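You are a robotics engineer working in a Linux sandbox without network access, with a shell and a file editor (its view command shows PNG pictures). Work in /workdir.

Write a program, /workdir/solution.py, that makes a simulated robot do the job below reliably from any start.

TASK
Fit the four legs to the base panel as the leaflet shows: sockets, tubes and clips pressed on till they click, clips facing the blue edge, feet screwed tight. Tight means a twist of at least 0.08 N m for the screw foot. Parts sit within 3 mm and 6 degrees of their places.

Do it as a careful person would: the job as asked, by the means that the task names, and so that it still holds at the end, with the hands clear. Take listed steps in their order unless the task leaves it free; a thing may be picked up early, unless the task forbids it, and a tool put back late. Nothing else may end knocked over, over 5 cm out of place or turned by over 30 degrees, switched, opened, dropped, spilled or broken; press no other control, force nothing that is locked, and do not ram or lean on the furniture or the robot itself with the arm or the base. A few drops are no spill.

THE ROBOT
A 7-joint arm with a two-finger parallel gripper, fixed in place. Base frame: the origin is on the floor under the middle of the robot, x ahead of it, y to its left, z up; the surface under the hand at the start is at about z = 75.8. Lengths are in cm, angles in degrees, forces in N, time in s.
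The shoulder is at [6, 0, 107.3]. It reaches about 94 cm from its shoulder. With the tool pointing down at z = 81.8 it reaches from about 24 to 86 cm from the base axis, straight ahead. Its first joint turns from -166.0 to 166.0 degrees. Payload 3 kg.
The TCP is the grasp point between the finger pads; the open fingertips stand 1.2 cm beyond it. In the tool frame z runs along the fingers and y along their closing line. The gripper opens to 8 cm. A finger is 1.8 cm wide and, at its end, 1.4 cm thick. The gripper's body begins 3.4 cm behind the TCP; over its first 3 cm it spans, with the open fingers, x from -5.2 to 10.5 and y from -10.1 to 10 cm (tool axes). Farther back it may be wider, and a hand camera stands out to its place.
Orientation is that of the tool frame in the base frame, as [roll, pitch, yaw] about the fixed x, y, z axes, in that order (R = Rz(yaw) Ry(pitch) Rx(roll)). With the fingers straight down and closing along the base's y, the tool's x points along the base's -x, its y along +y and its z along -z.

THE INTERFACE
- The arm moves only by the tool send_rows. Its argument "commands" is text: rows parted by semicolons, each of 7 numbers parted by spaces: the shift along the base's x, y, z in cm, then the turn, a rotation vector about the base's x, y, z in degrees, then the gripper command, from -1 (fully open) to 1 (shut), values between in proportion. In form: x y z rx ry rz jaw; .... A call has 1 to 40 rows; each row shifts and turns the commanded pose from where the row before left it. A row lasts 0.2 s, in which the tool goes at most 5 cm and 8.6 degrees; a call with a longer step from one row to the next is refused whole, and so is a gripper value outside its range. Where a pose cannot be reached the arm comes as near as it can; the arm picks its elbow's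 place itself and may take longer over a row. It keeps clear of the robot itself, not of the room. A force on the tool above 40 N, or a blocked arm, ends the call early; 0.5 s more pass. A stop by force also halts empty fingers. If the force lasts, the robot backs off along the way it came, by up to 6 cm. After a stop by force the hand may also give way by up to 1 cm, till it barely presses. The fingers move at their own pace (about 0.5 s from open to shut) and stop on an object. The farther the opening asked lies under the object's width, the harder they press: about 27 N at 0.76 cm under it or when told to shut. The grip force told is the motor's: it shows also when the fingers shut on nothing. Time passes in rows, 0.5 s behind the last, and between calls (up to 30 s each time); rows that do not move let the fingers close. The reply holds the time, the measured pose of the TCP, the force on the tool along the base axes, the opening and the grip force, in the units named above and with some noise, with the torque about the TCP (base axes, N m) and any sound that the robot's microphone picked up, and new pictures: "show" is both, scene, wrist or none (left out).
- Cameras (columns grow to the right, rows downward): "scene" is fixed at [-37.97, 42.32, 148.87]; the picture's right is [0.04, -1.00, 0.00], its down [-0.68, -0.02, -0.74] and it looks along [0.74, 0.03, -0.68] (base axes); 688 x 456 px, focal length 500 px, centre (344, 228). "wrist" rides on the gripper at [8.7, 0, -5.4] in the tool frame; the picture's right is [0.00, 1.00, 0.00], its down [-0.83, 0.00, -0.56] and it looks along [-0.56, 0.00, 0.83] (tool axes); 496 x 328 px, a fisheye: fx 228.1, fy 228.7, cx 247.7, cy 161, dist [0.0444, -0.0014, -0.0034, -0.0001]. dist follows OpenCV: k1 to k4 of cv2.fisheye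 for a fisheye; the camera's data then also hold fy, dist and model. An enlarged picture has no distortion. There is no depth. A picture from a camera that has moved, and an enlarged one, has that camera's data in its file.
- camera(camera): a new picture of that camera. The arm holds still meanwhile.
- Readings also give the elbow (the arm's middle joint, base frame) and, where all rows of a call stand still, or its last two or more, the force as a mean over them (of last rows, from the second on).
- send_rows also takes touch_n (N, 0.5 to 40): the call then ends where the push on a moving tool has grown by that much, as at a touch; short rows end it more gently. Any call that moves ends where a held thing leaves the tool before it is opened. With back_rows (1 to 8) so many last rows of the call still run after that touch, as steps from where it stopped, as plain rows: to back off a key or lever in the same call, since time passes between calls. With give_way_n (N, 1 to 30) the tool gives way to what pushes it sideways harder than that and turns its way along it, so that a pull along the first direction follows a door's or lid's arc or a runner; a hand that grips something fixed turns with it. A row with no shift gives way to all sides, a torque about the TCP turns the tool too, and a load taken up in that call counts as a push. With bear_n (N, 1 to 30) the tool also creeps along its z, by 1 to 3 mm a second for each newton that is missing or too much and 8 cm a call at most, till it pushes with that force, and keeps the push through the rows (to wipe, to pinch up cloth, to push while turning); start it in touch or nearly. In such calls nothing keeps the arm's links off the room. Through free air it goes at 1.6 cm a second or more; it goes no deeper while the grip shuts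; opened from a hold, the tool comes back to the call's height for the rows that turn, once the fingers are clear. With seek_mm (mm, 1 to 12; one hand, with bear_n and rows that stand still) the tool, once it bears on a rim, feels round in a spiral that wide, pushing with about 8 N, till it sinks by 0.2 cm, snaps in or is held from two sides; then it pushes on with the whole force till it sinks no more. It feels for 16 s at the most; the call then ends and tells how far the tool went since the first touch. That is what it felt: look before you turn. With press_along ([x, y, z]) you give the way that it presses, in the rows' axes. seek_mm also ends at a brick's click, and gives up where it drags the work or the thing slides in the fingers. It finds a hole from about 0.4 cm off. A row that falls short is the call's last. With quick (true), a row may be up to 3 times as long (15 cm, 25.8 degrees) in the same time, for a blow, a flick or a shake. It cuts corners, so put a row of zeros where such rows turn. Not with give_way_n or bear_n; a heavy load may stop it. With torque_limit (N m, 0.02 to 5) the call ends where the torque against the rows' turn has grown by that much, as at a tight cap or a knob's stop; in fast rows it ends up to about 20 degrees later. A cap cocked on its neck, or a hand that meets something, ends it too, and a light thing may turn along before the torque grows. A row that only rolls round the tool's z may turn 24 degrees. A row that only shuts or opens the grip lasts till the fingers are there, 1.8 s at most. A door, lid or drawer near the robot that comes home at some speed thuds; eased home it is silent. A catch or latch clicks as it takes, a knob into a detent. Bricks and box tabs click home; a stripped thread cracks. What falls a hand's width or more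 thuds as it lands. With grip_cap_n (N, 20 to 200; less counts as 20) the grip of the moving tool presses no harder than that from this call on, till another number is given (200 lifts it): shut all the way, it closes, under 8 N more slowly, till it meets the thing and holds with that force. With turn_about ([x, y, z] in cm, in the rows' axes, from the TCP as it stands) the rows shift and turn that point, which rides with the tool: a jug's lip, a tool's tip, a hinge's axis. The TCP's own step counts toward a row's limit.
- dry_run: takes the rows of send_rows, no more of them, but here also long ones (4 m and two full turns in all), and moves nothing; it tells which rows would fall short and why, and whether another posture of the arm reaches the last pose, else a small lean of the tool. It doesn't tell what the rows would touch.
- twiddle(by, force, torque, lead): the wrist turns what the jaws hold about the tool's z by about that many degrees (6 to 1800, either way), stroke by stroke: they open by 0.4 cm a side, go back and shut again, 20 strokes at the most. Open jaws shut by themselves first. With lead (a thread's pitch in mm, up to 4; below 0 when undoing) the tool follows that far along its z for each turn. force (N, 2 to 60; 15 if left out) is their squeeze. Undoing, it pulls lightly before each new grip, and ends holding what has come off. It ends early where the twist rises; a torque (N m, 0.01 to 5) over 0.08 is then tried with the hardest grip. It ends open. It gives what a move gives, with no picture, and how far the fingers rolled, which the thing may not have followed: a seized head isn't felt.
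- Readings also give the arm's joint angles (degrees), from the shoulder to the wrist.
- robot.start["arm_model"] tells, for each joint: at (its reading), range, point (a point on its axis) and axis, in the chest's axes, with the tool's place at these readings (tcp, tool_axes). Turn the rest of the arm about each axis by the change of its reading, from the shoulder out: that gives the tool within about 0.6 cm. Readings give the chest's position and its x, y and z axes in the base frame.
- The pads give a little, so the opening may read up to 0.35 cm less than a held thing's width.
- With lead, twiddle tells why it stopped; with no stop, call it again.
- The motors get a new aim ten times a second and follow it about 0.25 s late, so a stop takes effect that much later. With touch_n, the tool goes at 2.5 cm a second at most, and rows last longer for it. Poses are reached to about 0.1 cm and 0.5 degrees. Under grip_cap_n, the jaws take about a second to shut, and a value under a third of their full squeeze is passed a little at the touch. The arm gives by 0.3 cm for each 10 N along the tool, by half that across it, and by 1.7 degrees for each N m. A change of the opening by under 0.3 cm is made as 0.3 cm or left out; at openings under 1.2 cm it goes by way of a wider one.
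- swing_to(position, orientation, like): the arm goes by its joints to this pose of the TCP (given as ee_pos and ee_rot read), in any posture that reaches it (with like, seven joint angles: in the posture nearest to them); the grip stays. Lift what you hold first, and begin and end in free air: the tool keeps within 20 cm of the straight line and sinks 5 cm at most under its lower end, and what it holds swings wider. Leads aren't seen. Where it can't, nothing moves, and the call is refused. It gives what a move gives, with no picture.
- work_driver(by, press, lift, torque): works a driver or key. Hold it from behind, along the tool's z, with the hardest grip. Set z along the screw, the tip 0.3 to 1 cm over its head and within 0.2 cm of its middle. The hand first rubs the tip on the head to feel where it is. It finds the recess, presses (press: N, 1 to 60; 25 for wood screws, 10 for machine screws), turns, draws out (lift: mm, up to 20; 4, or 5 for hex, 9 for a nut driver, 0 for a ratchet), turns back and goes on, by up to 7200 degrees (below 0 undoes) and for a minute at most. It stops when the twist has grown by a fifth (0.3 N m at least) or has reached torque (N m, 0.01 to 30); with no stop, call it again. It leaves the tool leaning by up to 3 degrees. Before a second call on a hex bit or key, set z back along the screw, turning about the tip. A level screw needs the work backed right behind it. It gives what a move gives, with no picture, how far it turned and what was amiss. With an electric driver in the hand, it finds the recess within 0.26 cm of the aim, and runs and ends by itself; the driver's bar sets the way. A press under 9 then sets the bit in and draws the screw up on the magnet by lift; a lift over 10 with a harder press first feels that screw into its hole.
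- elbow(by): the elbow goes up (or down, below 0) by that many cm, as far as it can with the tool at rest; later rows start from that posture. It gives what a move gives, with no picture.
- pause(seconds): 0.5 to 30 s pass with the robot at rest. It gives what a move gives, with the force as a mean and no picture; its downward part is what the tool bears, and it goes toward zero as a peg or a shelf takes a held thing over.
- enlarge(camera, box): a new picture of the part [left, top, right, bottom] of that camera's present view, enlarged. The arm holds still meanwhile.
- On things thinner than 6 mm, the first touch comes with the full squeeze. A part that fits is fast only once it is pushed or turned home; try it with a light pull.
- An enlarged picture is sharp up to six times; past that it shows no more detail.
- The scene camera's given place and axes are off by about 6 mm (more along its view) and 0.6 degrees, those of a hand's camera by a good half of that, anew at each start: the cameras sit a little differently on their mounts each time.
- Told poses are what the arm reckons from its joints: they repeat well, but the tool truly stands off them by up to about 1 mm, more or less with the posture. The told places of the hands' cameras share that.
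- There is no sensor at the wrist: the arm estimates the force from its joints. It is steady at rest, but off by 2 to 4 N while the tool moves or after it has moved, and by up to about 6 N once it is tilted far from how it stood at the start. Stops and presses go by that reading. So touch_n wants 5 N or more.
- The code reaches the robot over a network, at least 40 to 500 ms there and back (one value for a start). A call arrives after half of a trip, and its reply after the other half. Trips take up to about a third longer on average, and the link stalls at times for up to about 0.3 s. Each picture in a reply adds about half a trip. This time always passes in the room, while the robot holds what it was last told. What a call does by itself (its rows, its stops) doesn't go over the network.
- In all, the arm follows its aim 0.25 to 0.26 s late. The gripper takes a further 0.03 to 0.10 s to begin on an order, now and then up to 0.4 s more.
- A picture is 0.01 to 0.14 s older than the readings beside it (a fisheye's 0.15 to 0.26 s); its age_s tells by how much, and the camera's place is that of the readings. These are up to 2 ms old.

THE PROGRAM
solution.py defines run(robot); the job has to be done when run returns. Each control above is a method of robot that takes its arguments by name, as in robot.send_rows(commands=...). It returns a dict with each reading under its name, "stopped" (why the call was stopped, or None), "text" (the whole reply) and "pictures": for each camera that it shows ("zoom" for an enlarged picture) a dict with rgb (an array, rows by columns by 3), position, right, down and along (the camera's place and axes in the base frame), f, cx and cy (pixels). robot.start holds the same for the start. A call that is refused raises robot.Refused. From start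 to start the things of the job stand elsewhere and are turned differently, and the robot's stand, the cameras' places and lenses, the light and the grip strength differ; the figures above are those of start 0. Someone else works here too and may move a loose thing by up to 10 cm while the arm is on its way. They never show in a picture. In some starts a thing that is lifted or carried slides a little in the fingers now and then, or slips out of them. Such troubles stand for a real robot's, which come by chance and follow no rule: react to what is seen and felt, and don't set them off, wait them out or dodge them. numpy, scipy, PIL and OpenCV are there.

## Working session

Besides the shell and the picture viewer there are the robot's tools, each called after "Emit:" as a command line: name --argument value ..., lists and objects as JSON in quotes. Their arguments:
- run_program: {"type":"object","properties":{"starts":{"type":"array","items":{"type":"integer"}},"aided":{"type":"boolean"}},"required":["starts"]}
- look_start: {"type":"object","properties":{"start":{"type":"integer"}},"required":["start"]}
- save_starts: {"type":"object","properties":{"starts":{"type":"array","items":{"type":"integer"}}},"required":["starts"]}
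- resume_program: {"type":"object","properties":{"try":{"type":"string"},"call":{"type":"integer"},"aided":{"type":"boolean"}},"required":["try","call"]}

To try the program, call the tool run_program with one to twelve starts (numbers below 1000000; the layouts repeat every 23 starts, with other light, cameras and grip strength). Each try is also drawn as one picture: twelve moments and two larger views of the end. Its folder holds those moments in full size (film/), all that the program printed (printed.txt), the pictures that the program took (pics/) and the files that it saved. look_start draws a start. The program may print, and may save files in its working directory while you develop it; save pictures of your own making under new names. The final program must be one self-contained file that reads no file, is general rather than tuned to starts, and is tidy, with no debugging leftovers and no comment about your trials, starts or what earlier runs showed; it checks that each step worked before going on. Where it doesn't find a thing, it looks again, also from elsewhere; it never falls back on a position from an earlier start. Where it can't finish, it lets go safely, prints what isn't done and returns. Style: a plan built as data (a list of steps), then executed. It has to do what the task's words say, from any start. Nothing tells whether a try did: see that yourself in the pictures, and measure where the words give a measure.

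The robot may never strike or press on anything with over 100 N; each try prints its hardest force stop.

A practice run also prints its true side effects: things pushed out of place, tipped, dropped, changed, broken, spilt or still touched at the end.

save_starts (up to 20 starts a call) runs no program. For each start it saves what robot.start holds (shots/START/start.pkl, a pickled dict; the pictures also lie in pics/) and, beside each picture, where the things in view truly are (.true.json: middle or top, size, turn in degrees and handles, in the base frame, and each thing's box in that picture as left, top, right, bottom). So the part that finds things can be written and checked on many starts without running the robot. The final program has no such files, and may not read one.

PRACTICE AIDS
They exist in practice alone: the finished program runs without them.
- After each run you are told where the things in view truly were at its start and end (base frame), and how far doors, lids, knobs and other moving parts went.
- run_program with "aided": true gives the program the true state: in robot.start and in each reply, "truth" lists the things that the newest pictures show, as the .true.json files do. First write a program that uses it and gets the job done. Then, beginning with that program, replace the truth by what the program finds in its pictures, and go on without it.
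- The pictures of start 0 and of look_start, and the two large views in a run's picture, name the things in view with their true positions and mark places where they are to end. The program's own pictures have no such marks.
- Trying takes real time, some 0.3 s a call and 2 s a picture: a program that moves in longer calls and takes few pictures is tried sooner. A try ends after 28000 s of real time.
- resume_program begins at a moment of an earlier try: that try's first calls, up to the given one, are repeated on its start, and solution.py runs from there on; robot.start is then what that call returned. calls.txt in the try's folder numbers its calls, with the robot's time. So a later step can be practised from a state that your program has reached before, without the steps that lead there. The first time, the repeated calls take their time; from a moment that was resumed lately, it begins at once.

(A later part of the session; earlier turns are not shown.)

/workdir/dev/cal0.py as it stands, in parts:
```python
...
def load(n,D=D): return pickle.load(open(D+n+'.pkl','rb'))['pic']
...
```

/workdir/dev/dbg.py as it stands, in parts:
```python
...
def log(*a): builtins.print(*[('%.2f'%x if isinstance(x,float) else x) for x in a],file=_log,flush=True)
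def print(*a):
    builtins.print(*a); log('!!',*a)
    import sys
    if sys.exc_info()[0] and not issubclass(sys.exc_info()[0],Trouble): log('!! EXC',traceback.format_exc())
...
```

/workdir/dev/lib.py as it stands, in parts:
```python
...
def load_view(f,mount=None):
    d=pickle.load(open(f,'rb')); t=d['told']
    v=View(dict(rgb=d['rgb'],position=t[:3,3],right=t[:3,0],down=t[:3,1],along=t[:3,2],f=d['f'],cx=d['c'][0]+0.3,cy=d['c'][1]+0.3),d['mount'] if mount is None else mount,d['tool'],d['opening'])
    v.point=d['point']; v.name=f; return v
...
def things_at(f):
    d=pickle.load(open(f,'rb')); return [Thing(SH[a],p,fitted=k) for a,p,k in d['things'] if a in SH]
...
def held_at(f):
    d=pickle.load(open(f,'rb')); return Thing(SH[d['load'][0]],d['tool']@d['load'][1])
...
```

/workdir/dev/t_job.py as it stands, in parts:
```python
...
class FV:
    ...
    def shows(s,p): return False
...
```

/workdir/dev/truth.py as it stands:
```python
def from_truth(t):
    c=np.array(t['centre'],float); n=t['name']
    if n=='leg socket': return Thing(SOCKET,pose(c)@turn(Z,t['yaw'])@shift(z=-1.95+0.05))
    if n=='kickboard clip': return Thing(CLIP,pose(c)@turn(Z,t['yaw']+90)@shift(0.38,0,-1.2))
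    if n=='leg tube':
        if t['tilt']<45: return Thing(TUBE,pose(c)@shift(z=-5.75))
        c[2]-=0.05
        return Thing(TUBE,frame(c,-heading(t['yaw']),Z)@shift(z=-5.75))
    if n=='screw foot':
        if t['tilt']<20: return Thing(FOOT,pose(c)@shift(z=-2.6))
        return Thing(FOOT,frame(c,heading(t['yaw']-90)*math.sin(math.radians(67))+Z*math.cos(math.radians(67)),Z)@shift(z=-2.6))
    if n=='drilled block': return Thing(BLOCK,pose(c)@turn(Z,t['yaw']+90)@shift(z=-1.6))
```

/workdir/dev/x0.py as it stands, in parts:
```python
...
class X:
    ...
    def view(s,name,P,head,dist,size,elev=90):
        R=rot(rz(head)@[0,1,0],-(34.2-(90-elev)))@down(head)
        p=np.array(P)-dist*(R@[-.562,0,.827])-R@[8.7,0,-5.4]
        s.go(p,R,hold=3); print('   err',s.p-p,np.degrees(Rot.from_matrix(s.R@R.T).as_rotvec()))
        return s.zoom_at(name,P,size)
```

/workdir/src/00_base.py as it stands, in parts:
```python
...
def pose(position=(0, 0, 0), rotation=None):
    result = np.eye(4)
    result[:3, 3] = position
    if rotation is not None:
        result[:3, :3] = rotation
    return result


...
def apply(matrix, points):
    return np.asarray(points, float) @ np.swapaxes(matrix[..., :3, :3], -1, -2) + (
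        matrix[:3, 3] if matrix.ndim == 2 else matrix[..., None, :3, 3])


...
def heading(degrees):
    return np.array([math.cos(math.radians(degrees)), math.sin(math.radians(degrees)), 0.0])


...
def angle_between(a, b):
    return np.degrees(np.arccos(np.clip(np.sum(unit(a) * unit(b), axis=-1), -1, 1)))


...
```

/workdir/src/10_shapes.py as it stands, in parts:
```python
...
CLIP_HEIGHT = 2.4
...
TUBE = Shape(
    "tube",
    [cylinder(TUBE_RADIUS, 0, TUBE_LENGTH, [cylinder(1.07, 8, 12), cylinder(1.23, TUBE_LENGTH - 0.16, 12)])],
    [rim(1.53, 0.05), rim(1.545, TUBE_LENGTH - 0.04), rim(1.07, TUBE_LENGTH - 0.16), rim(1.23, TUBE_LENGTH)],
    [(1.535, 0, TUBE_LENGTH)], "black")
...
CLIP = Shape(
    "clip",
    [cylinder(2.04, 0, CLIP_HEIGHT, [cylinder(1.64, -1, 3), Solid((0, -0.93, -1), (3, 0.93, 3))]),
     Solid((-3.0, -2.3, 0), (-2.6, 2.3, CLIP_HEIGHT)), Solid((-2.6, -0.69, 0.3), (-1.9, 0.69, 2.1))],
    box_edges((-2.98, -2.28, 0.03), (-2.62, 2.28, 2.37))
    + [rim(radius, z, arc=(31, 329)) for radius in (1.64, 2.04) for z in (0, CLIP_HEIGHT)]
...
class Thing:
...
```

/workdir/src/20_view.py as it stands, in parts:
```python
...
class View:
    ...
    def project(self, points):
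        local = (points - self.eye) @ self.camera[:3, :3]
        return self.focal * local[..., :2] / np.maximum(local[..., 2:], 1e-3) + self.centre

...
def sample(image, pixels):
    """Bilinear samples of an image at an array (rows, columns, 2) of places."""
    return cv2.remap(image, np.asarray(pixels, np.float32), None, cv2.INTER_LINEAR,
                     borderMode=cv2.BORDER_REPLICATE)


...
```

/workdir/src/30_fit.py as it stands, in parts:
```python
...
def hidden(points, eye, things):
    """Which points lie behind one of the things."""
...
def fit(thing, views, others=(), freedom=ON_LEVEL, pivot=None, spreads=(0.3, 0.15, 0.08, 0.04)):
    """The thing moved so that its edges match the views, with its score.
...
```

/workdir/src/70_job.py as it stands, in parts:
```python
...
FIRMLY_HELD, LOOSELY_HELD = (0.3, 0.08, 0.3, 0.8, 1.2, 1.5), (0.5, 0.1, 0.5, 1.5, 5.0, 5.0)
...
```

```bash
cd /workdir; n=$(grep -n 'did not come down tight' runs/022_start50/log.txt | head -1 | cut -d: -f1); sed -n "$((n-40)),$((n+45))p" runs/022_start50/log.txt | grep -v swing | cut -c1-260
```

```text
took w 5.31
    617 send_ 1201.20 [15.51, 32.92, 82.14] [180.0, 0.0, -150.3] F [-1.6, -0.2, -1.3] w 5.31 q    
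route 1.60 5
    622 send_ 1207.90 [22.49, 36.74, 93.58] [180.0, -0.2, 155.1] F [-0.4, -2.5, 0.7] w 5.31 q    
    623 picture [22.5 36.7 90.3] 5.50
see_load 623 score 0.59 tcp moved [-0.01  0.01  0.01] [ 0.  -0.1  0. ] TRUE-est [-0.1  -0.04  0.06] yaw 65.0 tilt 0
aim offset [ 0.04 -0.05]
    624 send_ 1209.90 [22.56, 36.69, 92.91] [-179.9, 0.3, 154.7] F [-0.2, -0.2, -0.7] w 5.31 q    
    625 send_ 1211.20 [22.57, 36.69, 92.91] [179.7, 0.0, 155.2] F [-0.5, -0.9, -0.3] w 5.31 q    
    626 send_ 1212.40 [22.57, 36.71, 93.05] [-179.9, -0.4, 155.2] F [-0.8, -1.0, -0.2] w 5.31 q    
    627 send_ 1215.10 [22.52, 36.74, 90.8] [179.8, 0.0, 155.2] F [-0.3, -1.8, 1.3] w 5.31 q   {'touch_n': 9} 
    628 send_ 1216.50 [22.53, 36.76, 90.8] [179.9, 0.1, 155.2] F [-0.3, -1.4, 1.1] w 5.60 q    
    629 send_ 1217.40 [22.52, 36.76, 90.8] [179.9, 0.1, 155.2] F [-0.6, -1.1, 0.8] w 5.89 q    
    630 send_ 1218.40 [22.52, 36.76, 90.8] [179.9, 0.1, 155.2] F [-0.5, -1.1, 0.7] w 7.30 q    
    631 send_ 1220.70 [22.53, 36.7, 96.84] [179.9, 0.1, 155.2] F [-1.7, -1.5, -0.7] w 7.30 q    
    632 picture [22.5 36.7 88.5] 5.50
confirm 632 score 0.66 off [-0.   -0.01 -0.02] [-0.3  0.6 -0. ] TRUE-goal [-0.01 -0.05  0.07] yaw 65.0 tilt 0
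== screw 2
    633 send_ 1222.70 [22.53, 36.7, 96.83] [179.9, 0.1, 155.2] F [-1.7, -1.7, -0.8] w 7.01 q    
    635 send_ 1226.00 [22.5, 36.76, 96.59] [179.9, 0.1, -154.9] F [-0.7, -0.5, -0.2] w 7.01 q    
    636 picture [22.5 36.7 88.5] 5.50
confirm 636 score 0.71 off [ 0.02  0.02 -0.04] [-0.3  0.  -0. ] TRUE-goal [-0.01 -0.05  0.07] yaw 65.0 tilt 0
    638 send_ 1228.50 [22.6, 36.8, 96.59] [179.9, 0.1, -154.9] F [-0.9, -0.6, -0.3] w 7.01 q    
    639 send_ 1231.90 [22.47, 36.81, 90.67] [-179.8, 0.0, -154.5] F [-2.2, -2.3, 0.1] w 7.01 q   {'touch_n': 9} 
    640 send_ 1233.20 [22.5, 36.66, 90.55] [-179.8, 0.0, -155.0] F [-2.4, -1.3, 0.4] w 7.01 q    
    641 send_ 1234.50 [22.54, 36.81, 90.65] [179.7, 0.1, -154.5] F [-2.8, -1.5, 0.0] w 7.01 q    
    642 twidd 1283.50 [22.55, 36.6, 90.17] [179.2, -0.2, -155.1] F [-2.3, -1.0, 0.0] w 6.78 q   {'by': 720, 'force': 15, 'torque': 0.15, 'lead': 3.0} fingers rolled: 720.0|strokes: 5
    643 twidd 1314.10 [22.57, 36.67, 90.05] [179.8, -0.9, 94.5] F [0.2, -0.9, 0.6] w 5.28 q   {'by': 720, 'force': 15, 'torque': 0.15, 'lead': 3.0} fingers rolled: 90.0|strokes: 8|stopped: the arm has no room for the strokes
    644 twidd 1334.00 [22.57, 36.67, 90.05] [179.8, -0.9, 94.5] F [0.3, -0.9, 0.4] w 5.28 q   {'by': 720, 'force': 15, 'torque': 0.15, 'lead': 3.0} fingers rolled: 0.0|strokes: 3|stopped: the arm has no room for the strokes
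    645 twidd 1353.90 [22.57, 36.67, 90.05] [179.8, -0.9, 94.5] F [0.3, -1.0, 0.4] w 5.28 q   {'by': 720, 'force': 15, 'torque': 0.15, 'lead': 3.0} fingers rolled: 0.0|strokes: 3|stopped: the arm has no room for the strokes
    646 send_ 1355.20 [22.57, 36.67, 90.05] [179.8, -0.9, 94.5] F [0.2, -0.9, 0.4] w 6.98 q    
    647 send_ 1357.20 [22.53, 36.54, 96.08] [179.8, -0.9, 94.5] F [-1.2, -0.7, -1.2] w 6.98 q    
    648 picture [22.5 36.7 88. ] 5.50
confirm 648 score 0.57 off [ 0.   -0.03 -0.06] [0.  0.8 0. ] TRUE-goal [-0.01 -0.15 -0.07] yaw -25.0 tilt 0
!! screw the front left foot tight: the foot did not come down tight
recover
    649 send_ 1358.60 [22.53, 36.54, 96.06] [179.8, -0.9, 94.5] F [-1.0, -0.7, -1.1] w 7.97 q    
    652 send_ 1363.20 [22.69, 37.11, 98.05] [-179.0, -9.1, 149.3] F [-1.6, -0.6, 1.3] w 7.97 q    
    653 picture [22.5 36.7 75.8] 19
    655 send_ 1367.50 [26.85, 36.27, 97.63] [169.2, -13.3, -115.4] F [-2.2, 1.0, 0.6] w 7.97 q    
    656 picture [22.5 36.7 75.8] 19
stock [0, 0, 0, 0, 0] l0.89 b0.75 b0.72 f0.64 T 1212.12
== screw 2
    657 send_ 1369.30 [26.85, 36.27, 97.64] [169.2, -13.3, -115.4] F [-2.2, 1.0, 0.6] w 6.98 q    
    659 send_ 1371.90 [22.51, 36.75, 96.06] [-179.8, -0.2, -105.1] F [0.5, -1.4, 0.2] w 6.98 q    
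    660 picture [22.5 36.7 88. ] 5.50
confirm 660 score 0.75 off [ 0.04 -0.02 -0.12] [-0.5  0.1  0. ] TRUE-goal [-0.01 -0.15 -0.07] yaw -25.0 tilt 0
    662 send_ 1374.30 [22.61, 36.75, 95.93] [180.0, 0.0, -104.8] F [-0.4, -0.8, 0.3] w 6.98 q    
    663 send_ 1377.80 [22.62, 36.76, 89.94] [180.0, 0.0, -104.8] F [0.5, -1.2, 2.1] w 6.98 q   {'touch_n': 9} 
    664 send_ 1379.00 [22.53, 36.73, 89.95] [180.0, 0.0, -104.8] F [1.3, -1.5, 2.2] w 6.98 q    
    665 twidd 1404.60 [22.61, 36.75, 89.74] [-180.0, -0.1, -137.3] F [-0.6, -0.6, 2.3] w 6.69 q   {'by': 720, 'force': 15, 'torque': 0.15, 'lead': 3.0} fingers rolled: 242.0|strokes: 4|stopped: the twist at the wrist rose to the torque asked for
    666 send_ 1405.90 [22.61, 36.75, 89.74] [-180.0, -0.1, -137.3] F [-0.5, -0.6, 2.4] w 6.98 q    
    667 send_ 1408.20 [22.56, 36.77, 95.77] [-180.0, 0.0, -137.3] F [0.2, -0.1, -0.8] w 6.98 q    
    668 picture [22.5 36.7 87.7] 5.50
confirm 668 score 0.71 off [ 0.06  0.01 -0.08] [-1.   0.2 -0. ] TRUE-goal [-0.01 -0.05 -0.03] yaw 70.0 tilt 0
== foot 3 T 1240.43
take foot [24.31 31.19 77.66] (-15, 0) cost 1.49 open 7.30 path 2
    669 send_ 1411.20 [22.57, 36.76, 95.76] [-180.0, 0.0, -137.3] F [0.0, -0.0, -0.8] w 7.30 q    
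    672 send_ 1415.50 [29.75, 27.23, 82.2] [179.6, -52.4, 144.3] F [-1.0, 1.4, -0.0] w 7.30 q    
    673 picture [24.3 31.2 77.7] 5.50
see_again 673 [-0.04 -0.   -0.01] score 0.71 TRUE-est [-0.07 -0.09  0.05] yaw -124.0 tilt 67
    674 send_ 1417.10 [29.75, 27.23, 82.09] [179.6, -52.4, 144.3] F [-0.7, 1.3, 0.6] w 7.30 q    
    675 send_ 1420.70 [25.78, 30.08, 78.47] [-179.3, -52.2, 143.4] F [0.9, -1.2, -0.7] w 7.30 q   {'touch_n': 9} 
    676 send_ 1422.00 [25.86, 30.11, 78.48] [-179.7, -52.6, 143.7] F [0.7, -1.0, -0.8] w 7.30 q    
    677 send_ 1423.60 [25.86, 30.11, 78.48] [-179.7, -52.6, 143.7] F [0.7, -1.0, -0.8] w 5.34 q    
took w 5.34
    678 send_ 1425.40 [25.85, 30.02, 81.92] [-179.7, -52.6, 143.7] F [-0.4, 1.4, -2.2] w 5.34 q    
DROP foot [43.75 15.56 91.45] uv -8 -15
    682 send_ 1434.10 [43.74, 15.57, 93.57] [179.8, 14.9, 24.9] F [-0.5, -0.0, 0.9] w 7.84 q    
    683 send_ 1435.30 [43.73, 15.57, 93.56] [179.8, 14.9, 24.9] F [-0.5, -0.0, 1.0] w 7.84 q    
```

```bash
cd /workdir; cat dev/t_odd.py dev/t_survey.py | cut -c1-260; cat dev/ed.py
```

```text
# one odd-resting part at a time on the kinematic stand-in; usage: t_odd.py shape rest case..
import sys
ARGS=sys.argv[1:]; sys.argv=['x','plain']
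exec(open('/workdir/dev/t_job.py').read())
shape=SH[ARGS[0]]; way=int(ARGS[1])
for case in map(int,ARGS[2:]):
    n=case%100; rng=np.random.default_rng(case); RT=[]; t0=time.time()
    rob=Fake(n); job=rob.job=Job(rob); job.shoving=False; job.now=''; job.notes=[]; job.takes=0; job.arm.note(rob.reply())
    things=layout_of(n); b=Bench(things[0].pose); b.things+=things[2:]; job.arm.table=Thing(OVER_TABLE,things[0].pose)
    job.bench=b; job.sweep(WIDE_SURVEY[-1:],36,b.things); rob.worst=(9,"")
    order=[(s,l) for s,ls in ((SOCKET,range(4)),(TUBE,range(4)),(CLIP,(2,3)),(FOOT,range(4))) for l in ls]
    last=max(i for i,(s,l) in enumerate(order) if s is shape)
    for s,l in order[:last]:
        p=job.loose(s)[rng.integers(len(job.loose(s)))]; p.pose=job.seat_of(s,l).pose; p.fitted=True; job.legs[l][s]=p
    part=job.loose(shape)[0]; home=part.middle; seat=job.seat_of(*order[last]).middle
    others=[t for t in b.things if t is not part and t.shape is not WALLS]
    while True:
        c=home+(seat-home)*rng.uniform(0,1)+np.append(rng.normal(size=2)*6,0); lv=b.levels(shape,c,-0.5)
        if not lv: continue
        t=replace(part,pose=moved(turn(Z,rng.uniform(0,360))@rests(shape)[way][0][0],np.append(c[:2],lv[-1] if len(lv)<3 else lv[1])))
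        pts=apply(t.pose,shape.skin); u,v,_=apply(inverse(things[0].pose),t.middle)
        if -18<u<40 and abs(v)<60 and np.hypot(*(t.middle-job.arm.chain.shoulder)[:2])<88 and gap_to(others,pts)>-0.05: break
    part.pose=t.pose; part.ends_known=False; p0=t.pose
    print=lambda *a:(job.notes.append(' '.join(map(str,a)).split(': ')[-1]),V and builtins.print(*a))
    ok=carry_out(job,Step('x',Job.fit_part,order[last],2))
    if not ok: pickle.dump([(t.shape.name,t.pose,t.fitted) for t in b.things],open('/tmp/odd_%s_%d_%d.pkl'%(shape.name,way,case),'wb'))
    builtins.print(shape.name,way,case,'ok' if ok else 'FAIL','%ds'%(time.time()-t0),'takes',job.takes,'at %.0f %.0f z%.0f r%.0f'%(u,v,t.base,np.hypot(*(t.middle-job.arm.chain.shoulder)[:2])),'room %.1f'%gap_to(others,pts[pts[:,2]>t.base+1.5],enough=9),rob.wor
# whole job on a kinematic stand-in; usage: t_job.py mode case.. (case = layout + 100*seed); modes: plain, moved, random
exec(open('/workdir/dev/lib.py').read())
import builtins, traceback
V=os.environ.get('V')
class Fake:
    class Refused(Exception): pass
    def __init__(s,n):
        s.start=start_of(n); s.chain=Chain(s.start); s.q=np.array(s.start['joint angles'],float); s.cmd=s.chain.tool_at(s.q)[0]; s.w=8.; s.hold=0; s.job=None; s.worst=(9,''); s.calls=0; s.short=0
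    def reply(s,text=''):
        T=s.chain.tool_at(s.q)[0]; s.calls+=1
        return {'ee_pos':T[:3,3],'ee_rot':roll_pitch_yaw(T),'joint angles':s.q,'gripper_width':s.w,'force':[0,0,0],'text':text,'stopped':None}
    def watch(s,q,tag):
        if s.job.bench and not s.job.shoving:
            g=Body(s.chain,s.w).gap(s.job.bench.things,q,1.0)
            if g<s.worst[0]: s.worst=(round(float(g),2),tag+' '+s.job.now)
    def send_rows(s,commands,**k):
        for r in commands.split(';'):
            v=np.array(r.split(),float)
            if np.linalg.norm(v[:3])>5 or np.linalg.norm(v[3:6])>8.6: raise s.Refused('long row')
            s.w=max(4*(1-v[6]),s.hold if s.w>=s.hold-1e-6 else 0)
            if v[:6].any():
                s.cmd=moved(s.cmd,v[:3]); s.cmd[:3,:3]=Rotation.from_rotvec(np.radians(v[3:6])).as_matrix()@s.cmd[:3,:3]
                q,met=s.chain.solve(s.cmd[None],s.q,14,relax=False); s.q=q[0]
                if not met[0]: s.short+=1; s.cmd=s.chain.tool_at(s.q)[0]
                s.watch(s.q,'rows')
        return s.reply()
    def swing_to(s,position,orientation,like):
        for q in np.linspace(s.q,like,6)[1:]: s.watch(q,'swing')
        s.q=np.array(like); s.cmd=s.chain.tool_at(s.q)[0]; return s.reply()
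    def twiddle(s,**k):
        s.send_rows('0 0 -0.9 0 0 0 -0.7'); return s.reply('rose to the torque')
class FV:
    def __init__(s,arm): s.eye=(arm.pose@CAMERA)[:3,3]
    def shows(s,p): return False
Arm.picture=lambda s,p,r:FV(s)
def _press(s,lowest,unl): s.glide(moved(s.pose,(lowest+0.7-s.pose[2,3])*Z)); return True
Arm.press=_press
Job.see_again=lambda s,p,v:None
def _sl(s,v):
    arm=s.arm
    if MODE!='plain' and rng.random()<0.06: arm.load.pose=shift(rng.normal()*.3,0,abs(rng.normal())*.5)@turn(Y,rng.normal()*8)@arm.load.pose; s.notes.append('slid')
    return replace(arm.load,pose=arm.pose@arm.load.pose)
Job.see_load=_sl
Job.confirm=lambda s,p:p
Bench.take_stock=lambda s,v:None
def bore_contrast(t,z,v,o):
    if t.ends_known: return 0.6
    if not hasattr(t,'mouth'): t.mouth=TUBE_LENGTH if rng.random()<(.5 if abs(t.pose[2,2])<.5 or MODE!='plain' else 1) else 0.0
    return 0.6 if z==t.mouth else 0.0
_take=Job.take
def take(s,p):
    s.arm.robot.hold=p.grip.width-0.04; s.shoving=len(p.path)>2; s.takes+=1
    if V: builtins.print('  take',p.part.shape.name,p.part.middle,p.grip.kind,round(p.cost,1))
    _take(s,p); s.shoving=False
Job.take=take
_route=Router.route
def route(s,a,b,m,n):
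    t=time.time(); r=_route(s,a,b,m,n); RT.append((m,r is not None,time.time()-t))
    if r is None and m==ROUTE_TIERS[-1][0]: pickle.dump((a,b,[(t.shape.name,t.pose) for t in s.things],s.body.load and (s.body.load.shape.name,s.body.load.pose),job.arm.opening),open('/tmp/noroute_%s_%d.pkl'%(MODE,case),'wb'))
    return r
Router.route=route
def scatter(things,part,radius,shoulder):
    others=[t for t in things if t is not part and t.shape is not WALLS]
    for _ in range(3000):
        ways=rests(part.shape); w=ways[rng.choice({SOCKET:[0],TUBE:[1,1,1,0],CLIP:[0],FOOT:[0,0,2]}[part.shape])][0][0]
        if radius<20 and part.base<74.3: new=moved(pose(part.middle)@turn(Z,rng.uniform(-30,30))@pose(-part.middle)@part.pose,heading(rng.uniform(0,360))*rng.uniform(3,radius))
        else: new=moved(turn(Z,rng.uniform(0,360))@w,np.append((part.middle+heading(rng.uniform(0,360))*rng.uniform(3,radius))[:2],TABLE_Z))
        t=replace(part,pose=new); u,v,_=apply(inverse(things[0].pose),t.middle); r=np.hypot(*(t.middle-shoulder)[:2])
        if -17<u<40 and abs(v)<60 and 33<r<(89 if radius<20 else 85) and gap_to(others,apply(new,t.shape.skin))>1.0: part.pose=new; return

MODE='s'
for case in map(int,sys.argv[1:]):
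    RT=[]; rob=Fake(case); job=rob.job=Job(rob); job.shoving=True; arm=job.arm; arm.note(rob.reply()); t0=time.time()
    panel=layout_of(case)[0].pose; job.bench=Bench(panel); things=job.bench.things+[Thing(UNKNOWN,panel)]; out=[]
    for x, y, distance, radius, slant, way in PANEL_VIEWS:
        point = apply(panel, (x, y, 0))
        out.append('+' if arm.look(point, radius, eyes_over(point, distance, (0, 12, 25), slant),[Thing(UNKNOWN, panel), Thing(WALLS, panel)], bearing(panel[:3, 0]) + way) else '-')
    for places,d in ((WIDE_SURVEY,36),(CLOSE_SURVEY,28)):
        out.append(' ')
        for p in places:
            v=job.sweep([p],d,things); out.append(str(round(float(angle_between(v[0].eye-apply(panel,(*p,0)),Z))/15)) if v else '-')
    builtins.print(case,panel[:2,3].round(),round(bearing(panel[:3,0])),''.join(out),'%ds'%(time.time()-t0),[sum(r[0]==m and r[1] for r in RT) for m,_,_ in ROUTE_TIERS],flush=True)
def sub(f,a,b):
    f='/workdir/src/'+f; s=open(f).read(); assert s.count(a)==1,(f,a,s.count(a)); open(f,'w').write(s.replace(a,b))
def cut(f,a,b,new):
    f='/workdir/src/'+f; s=open(f).read(); i=s.index(a); j=s.index(b,i) if b else len(s); open(f,'w').write(s[:i]+new+s[j:])
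```

```bash
cd /workdir; cat > /tmp/a.py <<'E'
exec(open('/workdir/dev/lib.py').read())
import re
RINGS={TUBE:(0.7,0.9,1.22,1.33),CLIP:(1.72,1.77,1.9,1.95)}
def contrast(part,z,view,others):
    points=apply(part.pose,[[r*heading(w)+z*Z for w in range(40,320,4)] for r in RINGS[part.shape]])
    seen=(view.shows(points)&~hidden(points.reshape(-1,3),view.eye,others).reshape(4,-1)).all(0).reshape(-1,5).all(1)
    if seen.mean()<0.6 or angle_between(view.eye-points[0,0],part.pose[:3,2]*(1 if z else -1))>66: return None
    light=sample(view.log_rgb.mean(-1),view.project(points))
    steps=(light[2:].mean(0)-light[:2].mean(0)).reshape(-1,5).mean(1)[seen]
    return np.percentile(steps,70),np.percentile(np.abs(steps),70)
rows=[]
for d in sorted(glob.glob('runs/02[12]_start*')):
    for m in re.finditer(r'^bore (\d+) ([\d.]+) ([-\d.]+)',open(d+'/log.txt').read(),re.M):
        f=d+'/v%04d.pkl'%int(m[1]); z=float(m[2]); D=pickle.load(open(f,'rb')); v=load_view(f); th=things_at(f)
        if D['load']: t=fit(held_at(f),[v],(),FIRMLY_HELD,v.tool); oth=[]
        else:
            t=min([t for t in th if t.shape is TUBE],key=lambda t:np.linalg.norm(apply(t.pose,z*Z)-D['point'])); oth=[o for o in th if o is not t]
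            t=fit(t,[v],oth,(0.5,0.5,0.05,0.4,0.4,8),spreads=(0.4,0.2,0.1,0.05))
        rows.append((float(m[3]),contrast(t,z,v,oth),f[5:]))
for lab,sel in(('closed',[r for r in rows if r[0]<.27]),('open',[r for r in rows if r[0]>.27])):
    x=np.array([(r[0],*r[1]) for r in sel if r[1]]); print(lab,len(sel),len(x),np.percentile(x,[0,3,50,97,100],axis=0).T)
C=pickle.load(open('/tmp/clips.pkl','rb')); R={True:[],False:[]}
for f,p,s,tilt,held,fitted in C:
    if fitted or 75<tilt<105: continue
    v=load_view(f); t=Thing(CLIP,p); th=[o for o in things_at(f) if np.linalg.norm(o.middle-t.middle)>1.0]
    z=CLIP_HEIGHT*(p[2,2]>0); c=contrast(t,z,v,th)
    if c: R[tilt>90].append(c)
for k,x in R.items(): print(k,len(x),np.percentile(x,[0,3,10,50,90,97,100],axis=0).T.round(3).tolist())
E
OMP_NUM_THREADS=1 python /tmp/a.py
```

```text
closed 39 39 [[ 0.    0.01  0.04  0.11  0.12]
 [-0.    0.    0.05  0.16  0.21]
 [ 0.02  0.02  0.07  0.19  0.32]]
open 116 116 [[0.34 0.46 0.86 1.64 1.71]
 [0.38 0.48 0.83 1.63 1.74]
 [0.38 0.48 0.83 1.63 1.74]]
True 64 [[-0.063, 0.008, 0.116, 0.207, 0.333, 0.36, 0.41], [0.102, 0.111, 0.138, 0.246, 0.334, 0.36, 0.41]]
False 115 [[-0.006, -0.002, -0.0, 0.004, 0.016, 0.042, 0.074], [0.002, 0.003, 0.004, 0.01, 0.025, 0.048, 0.074]]
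```

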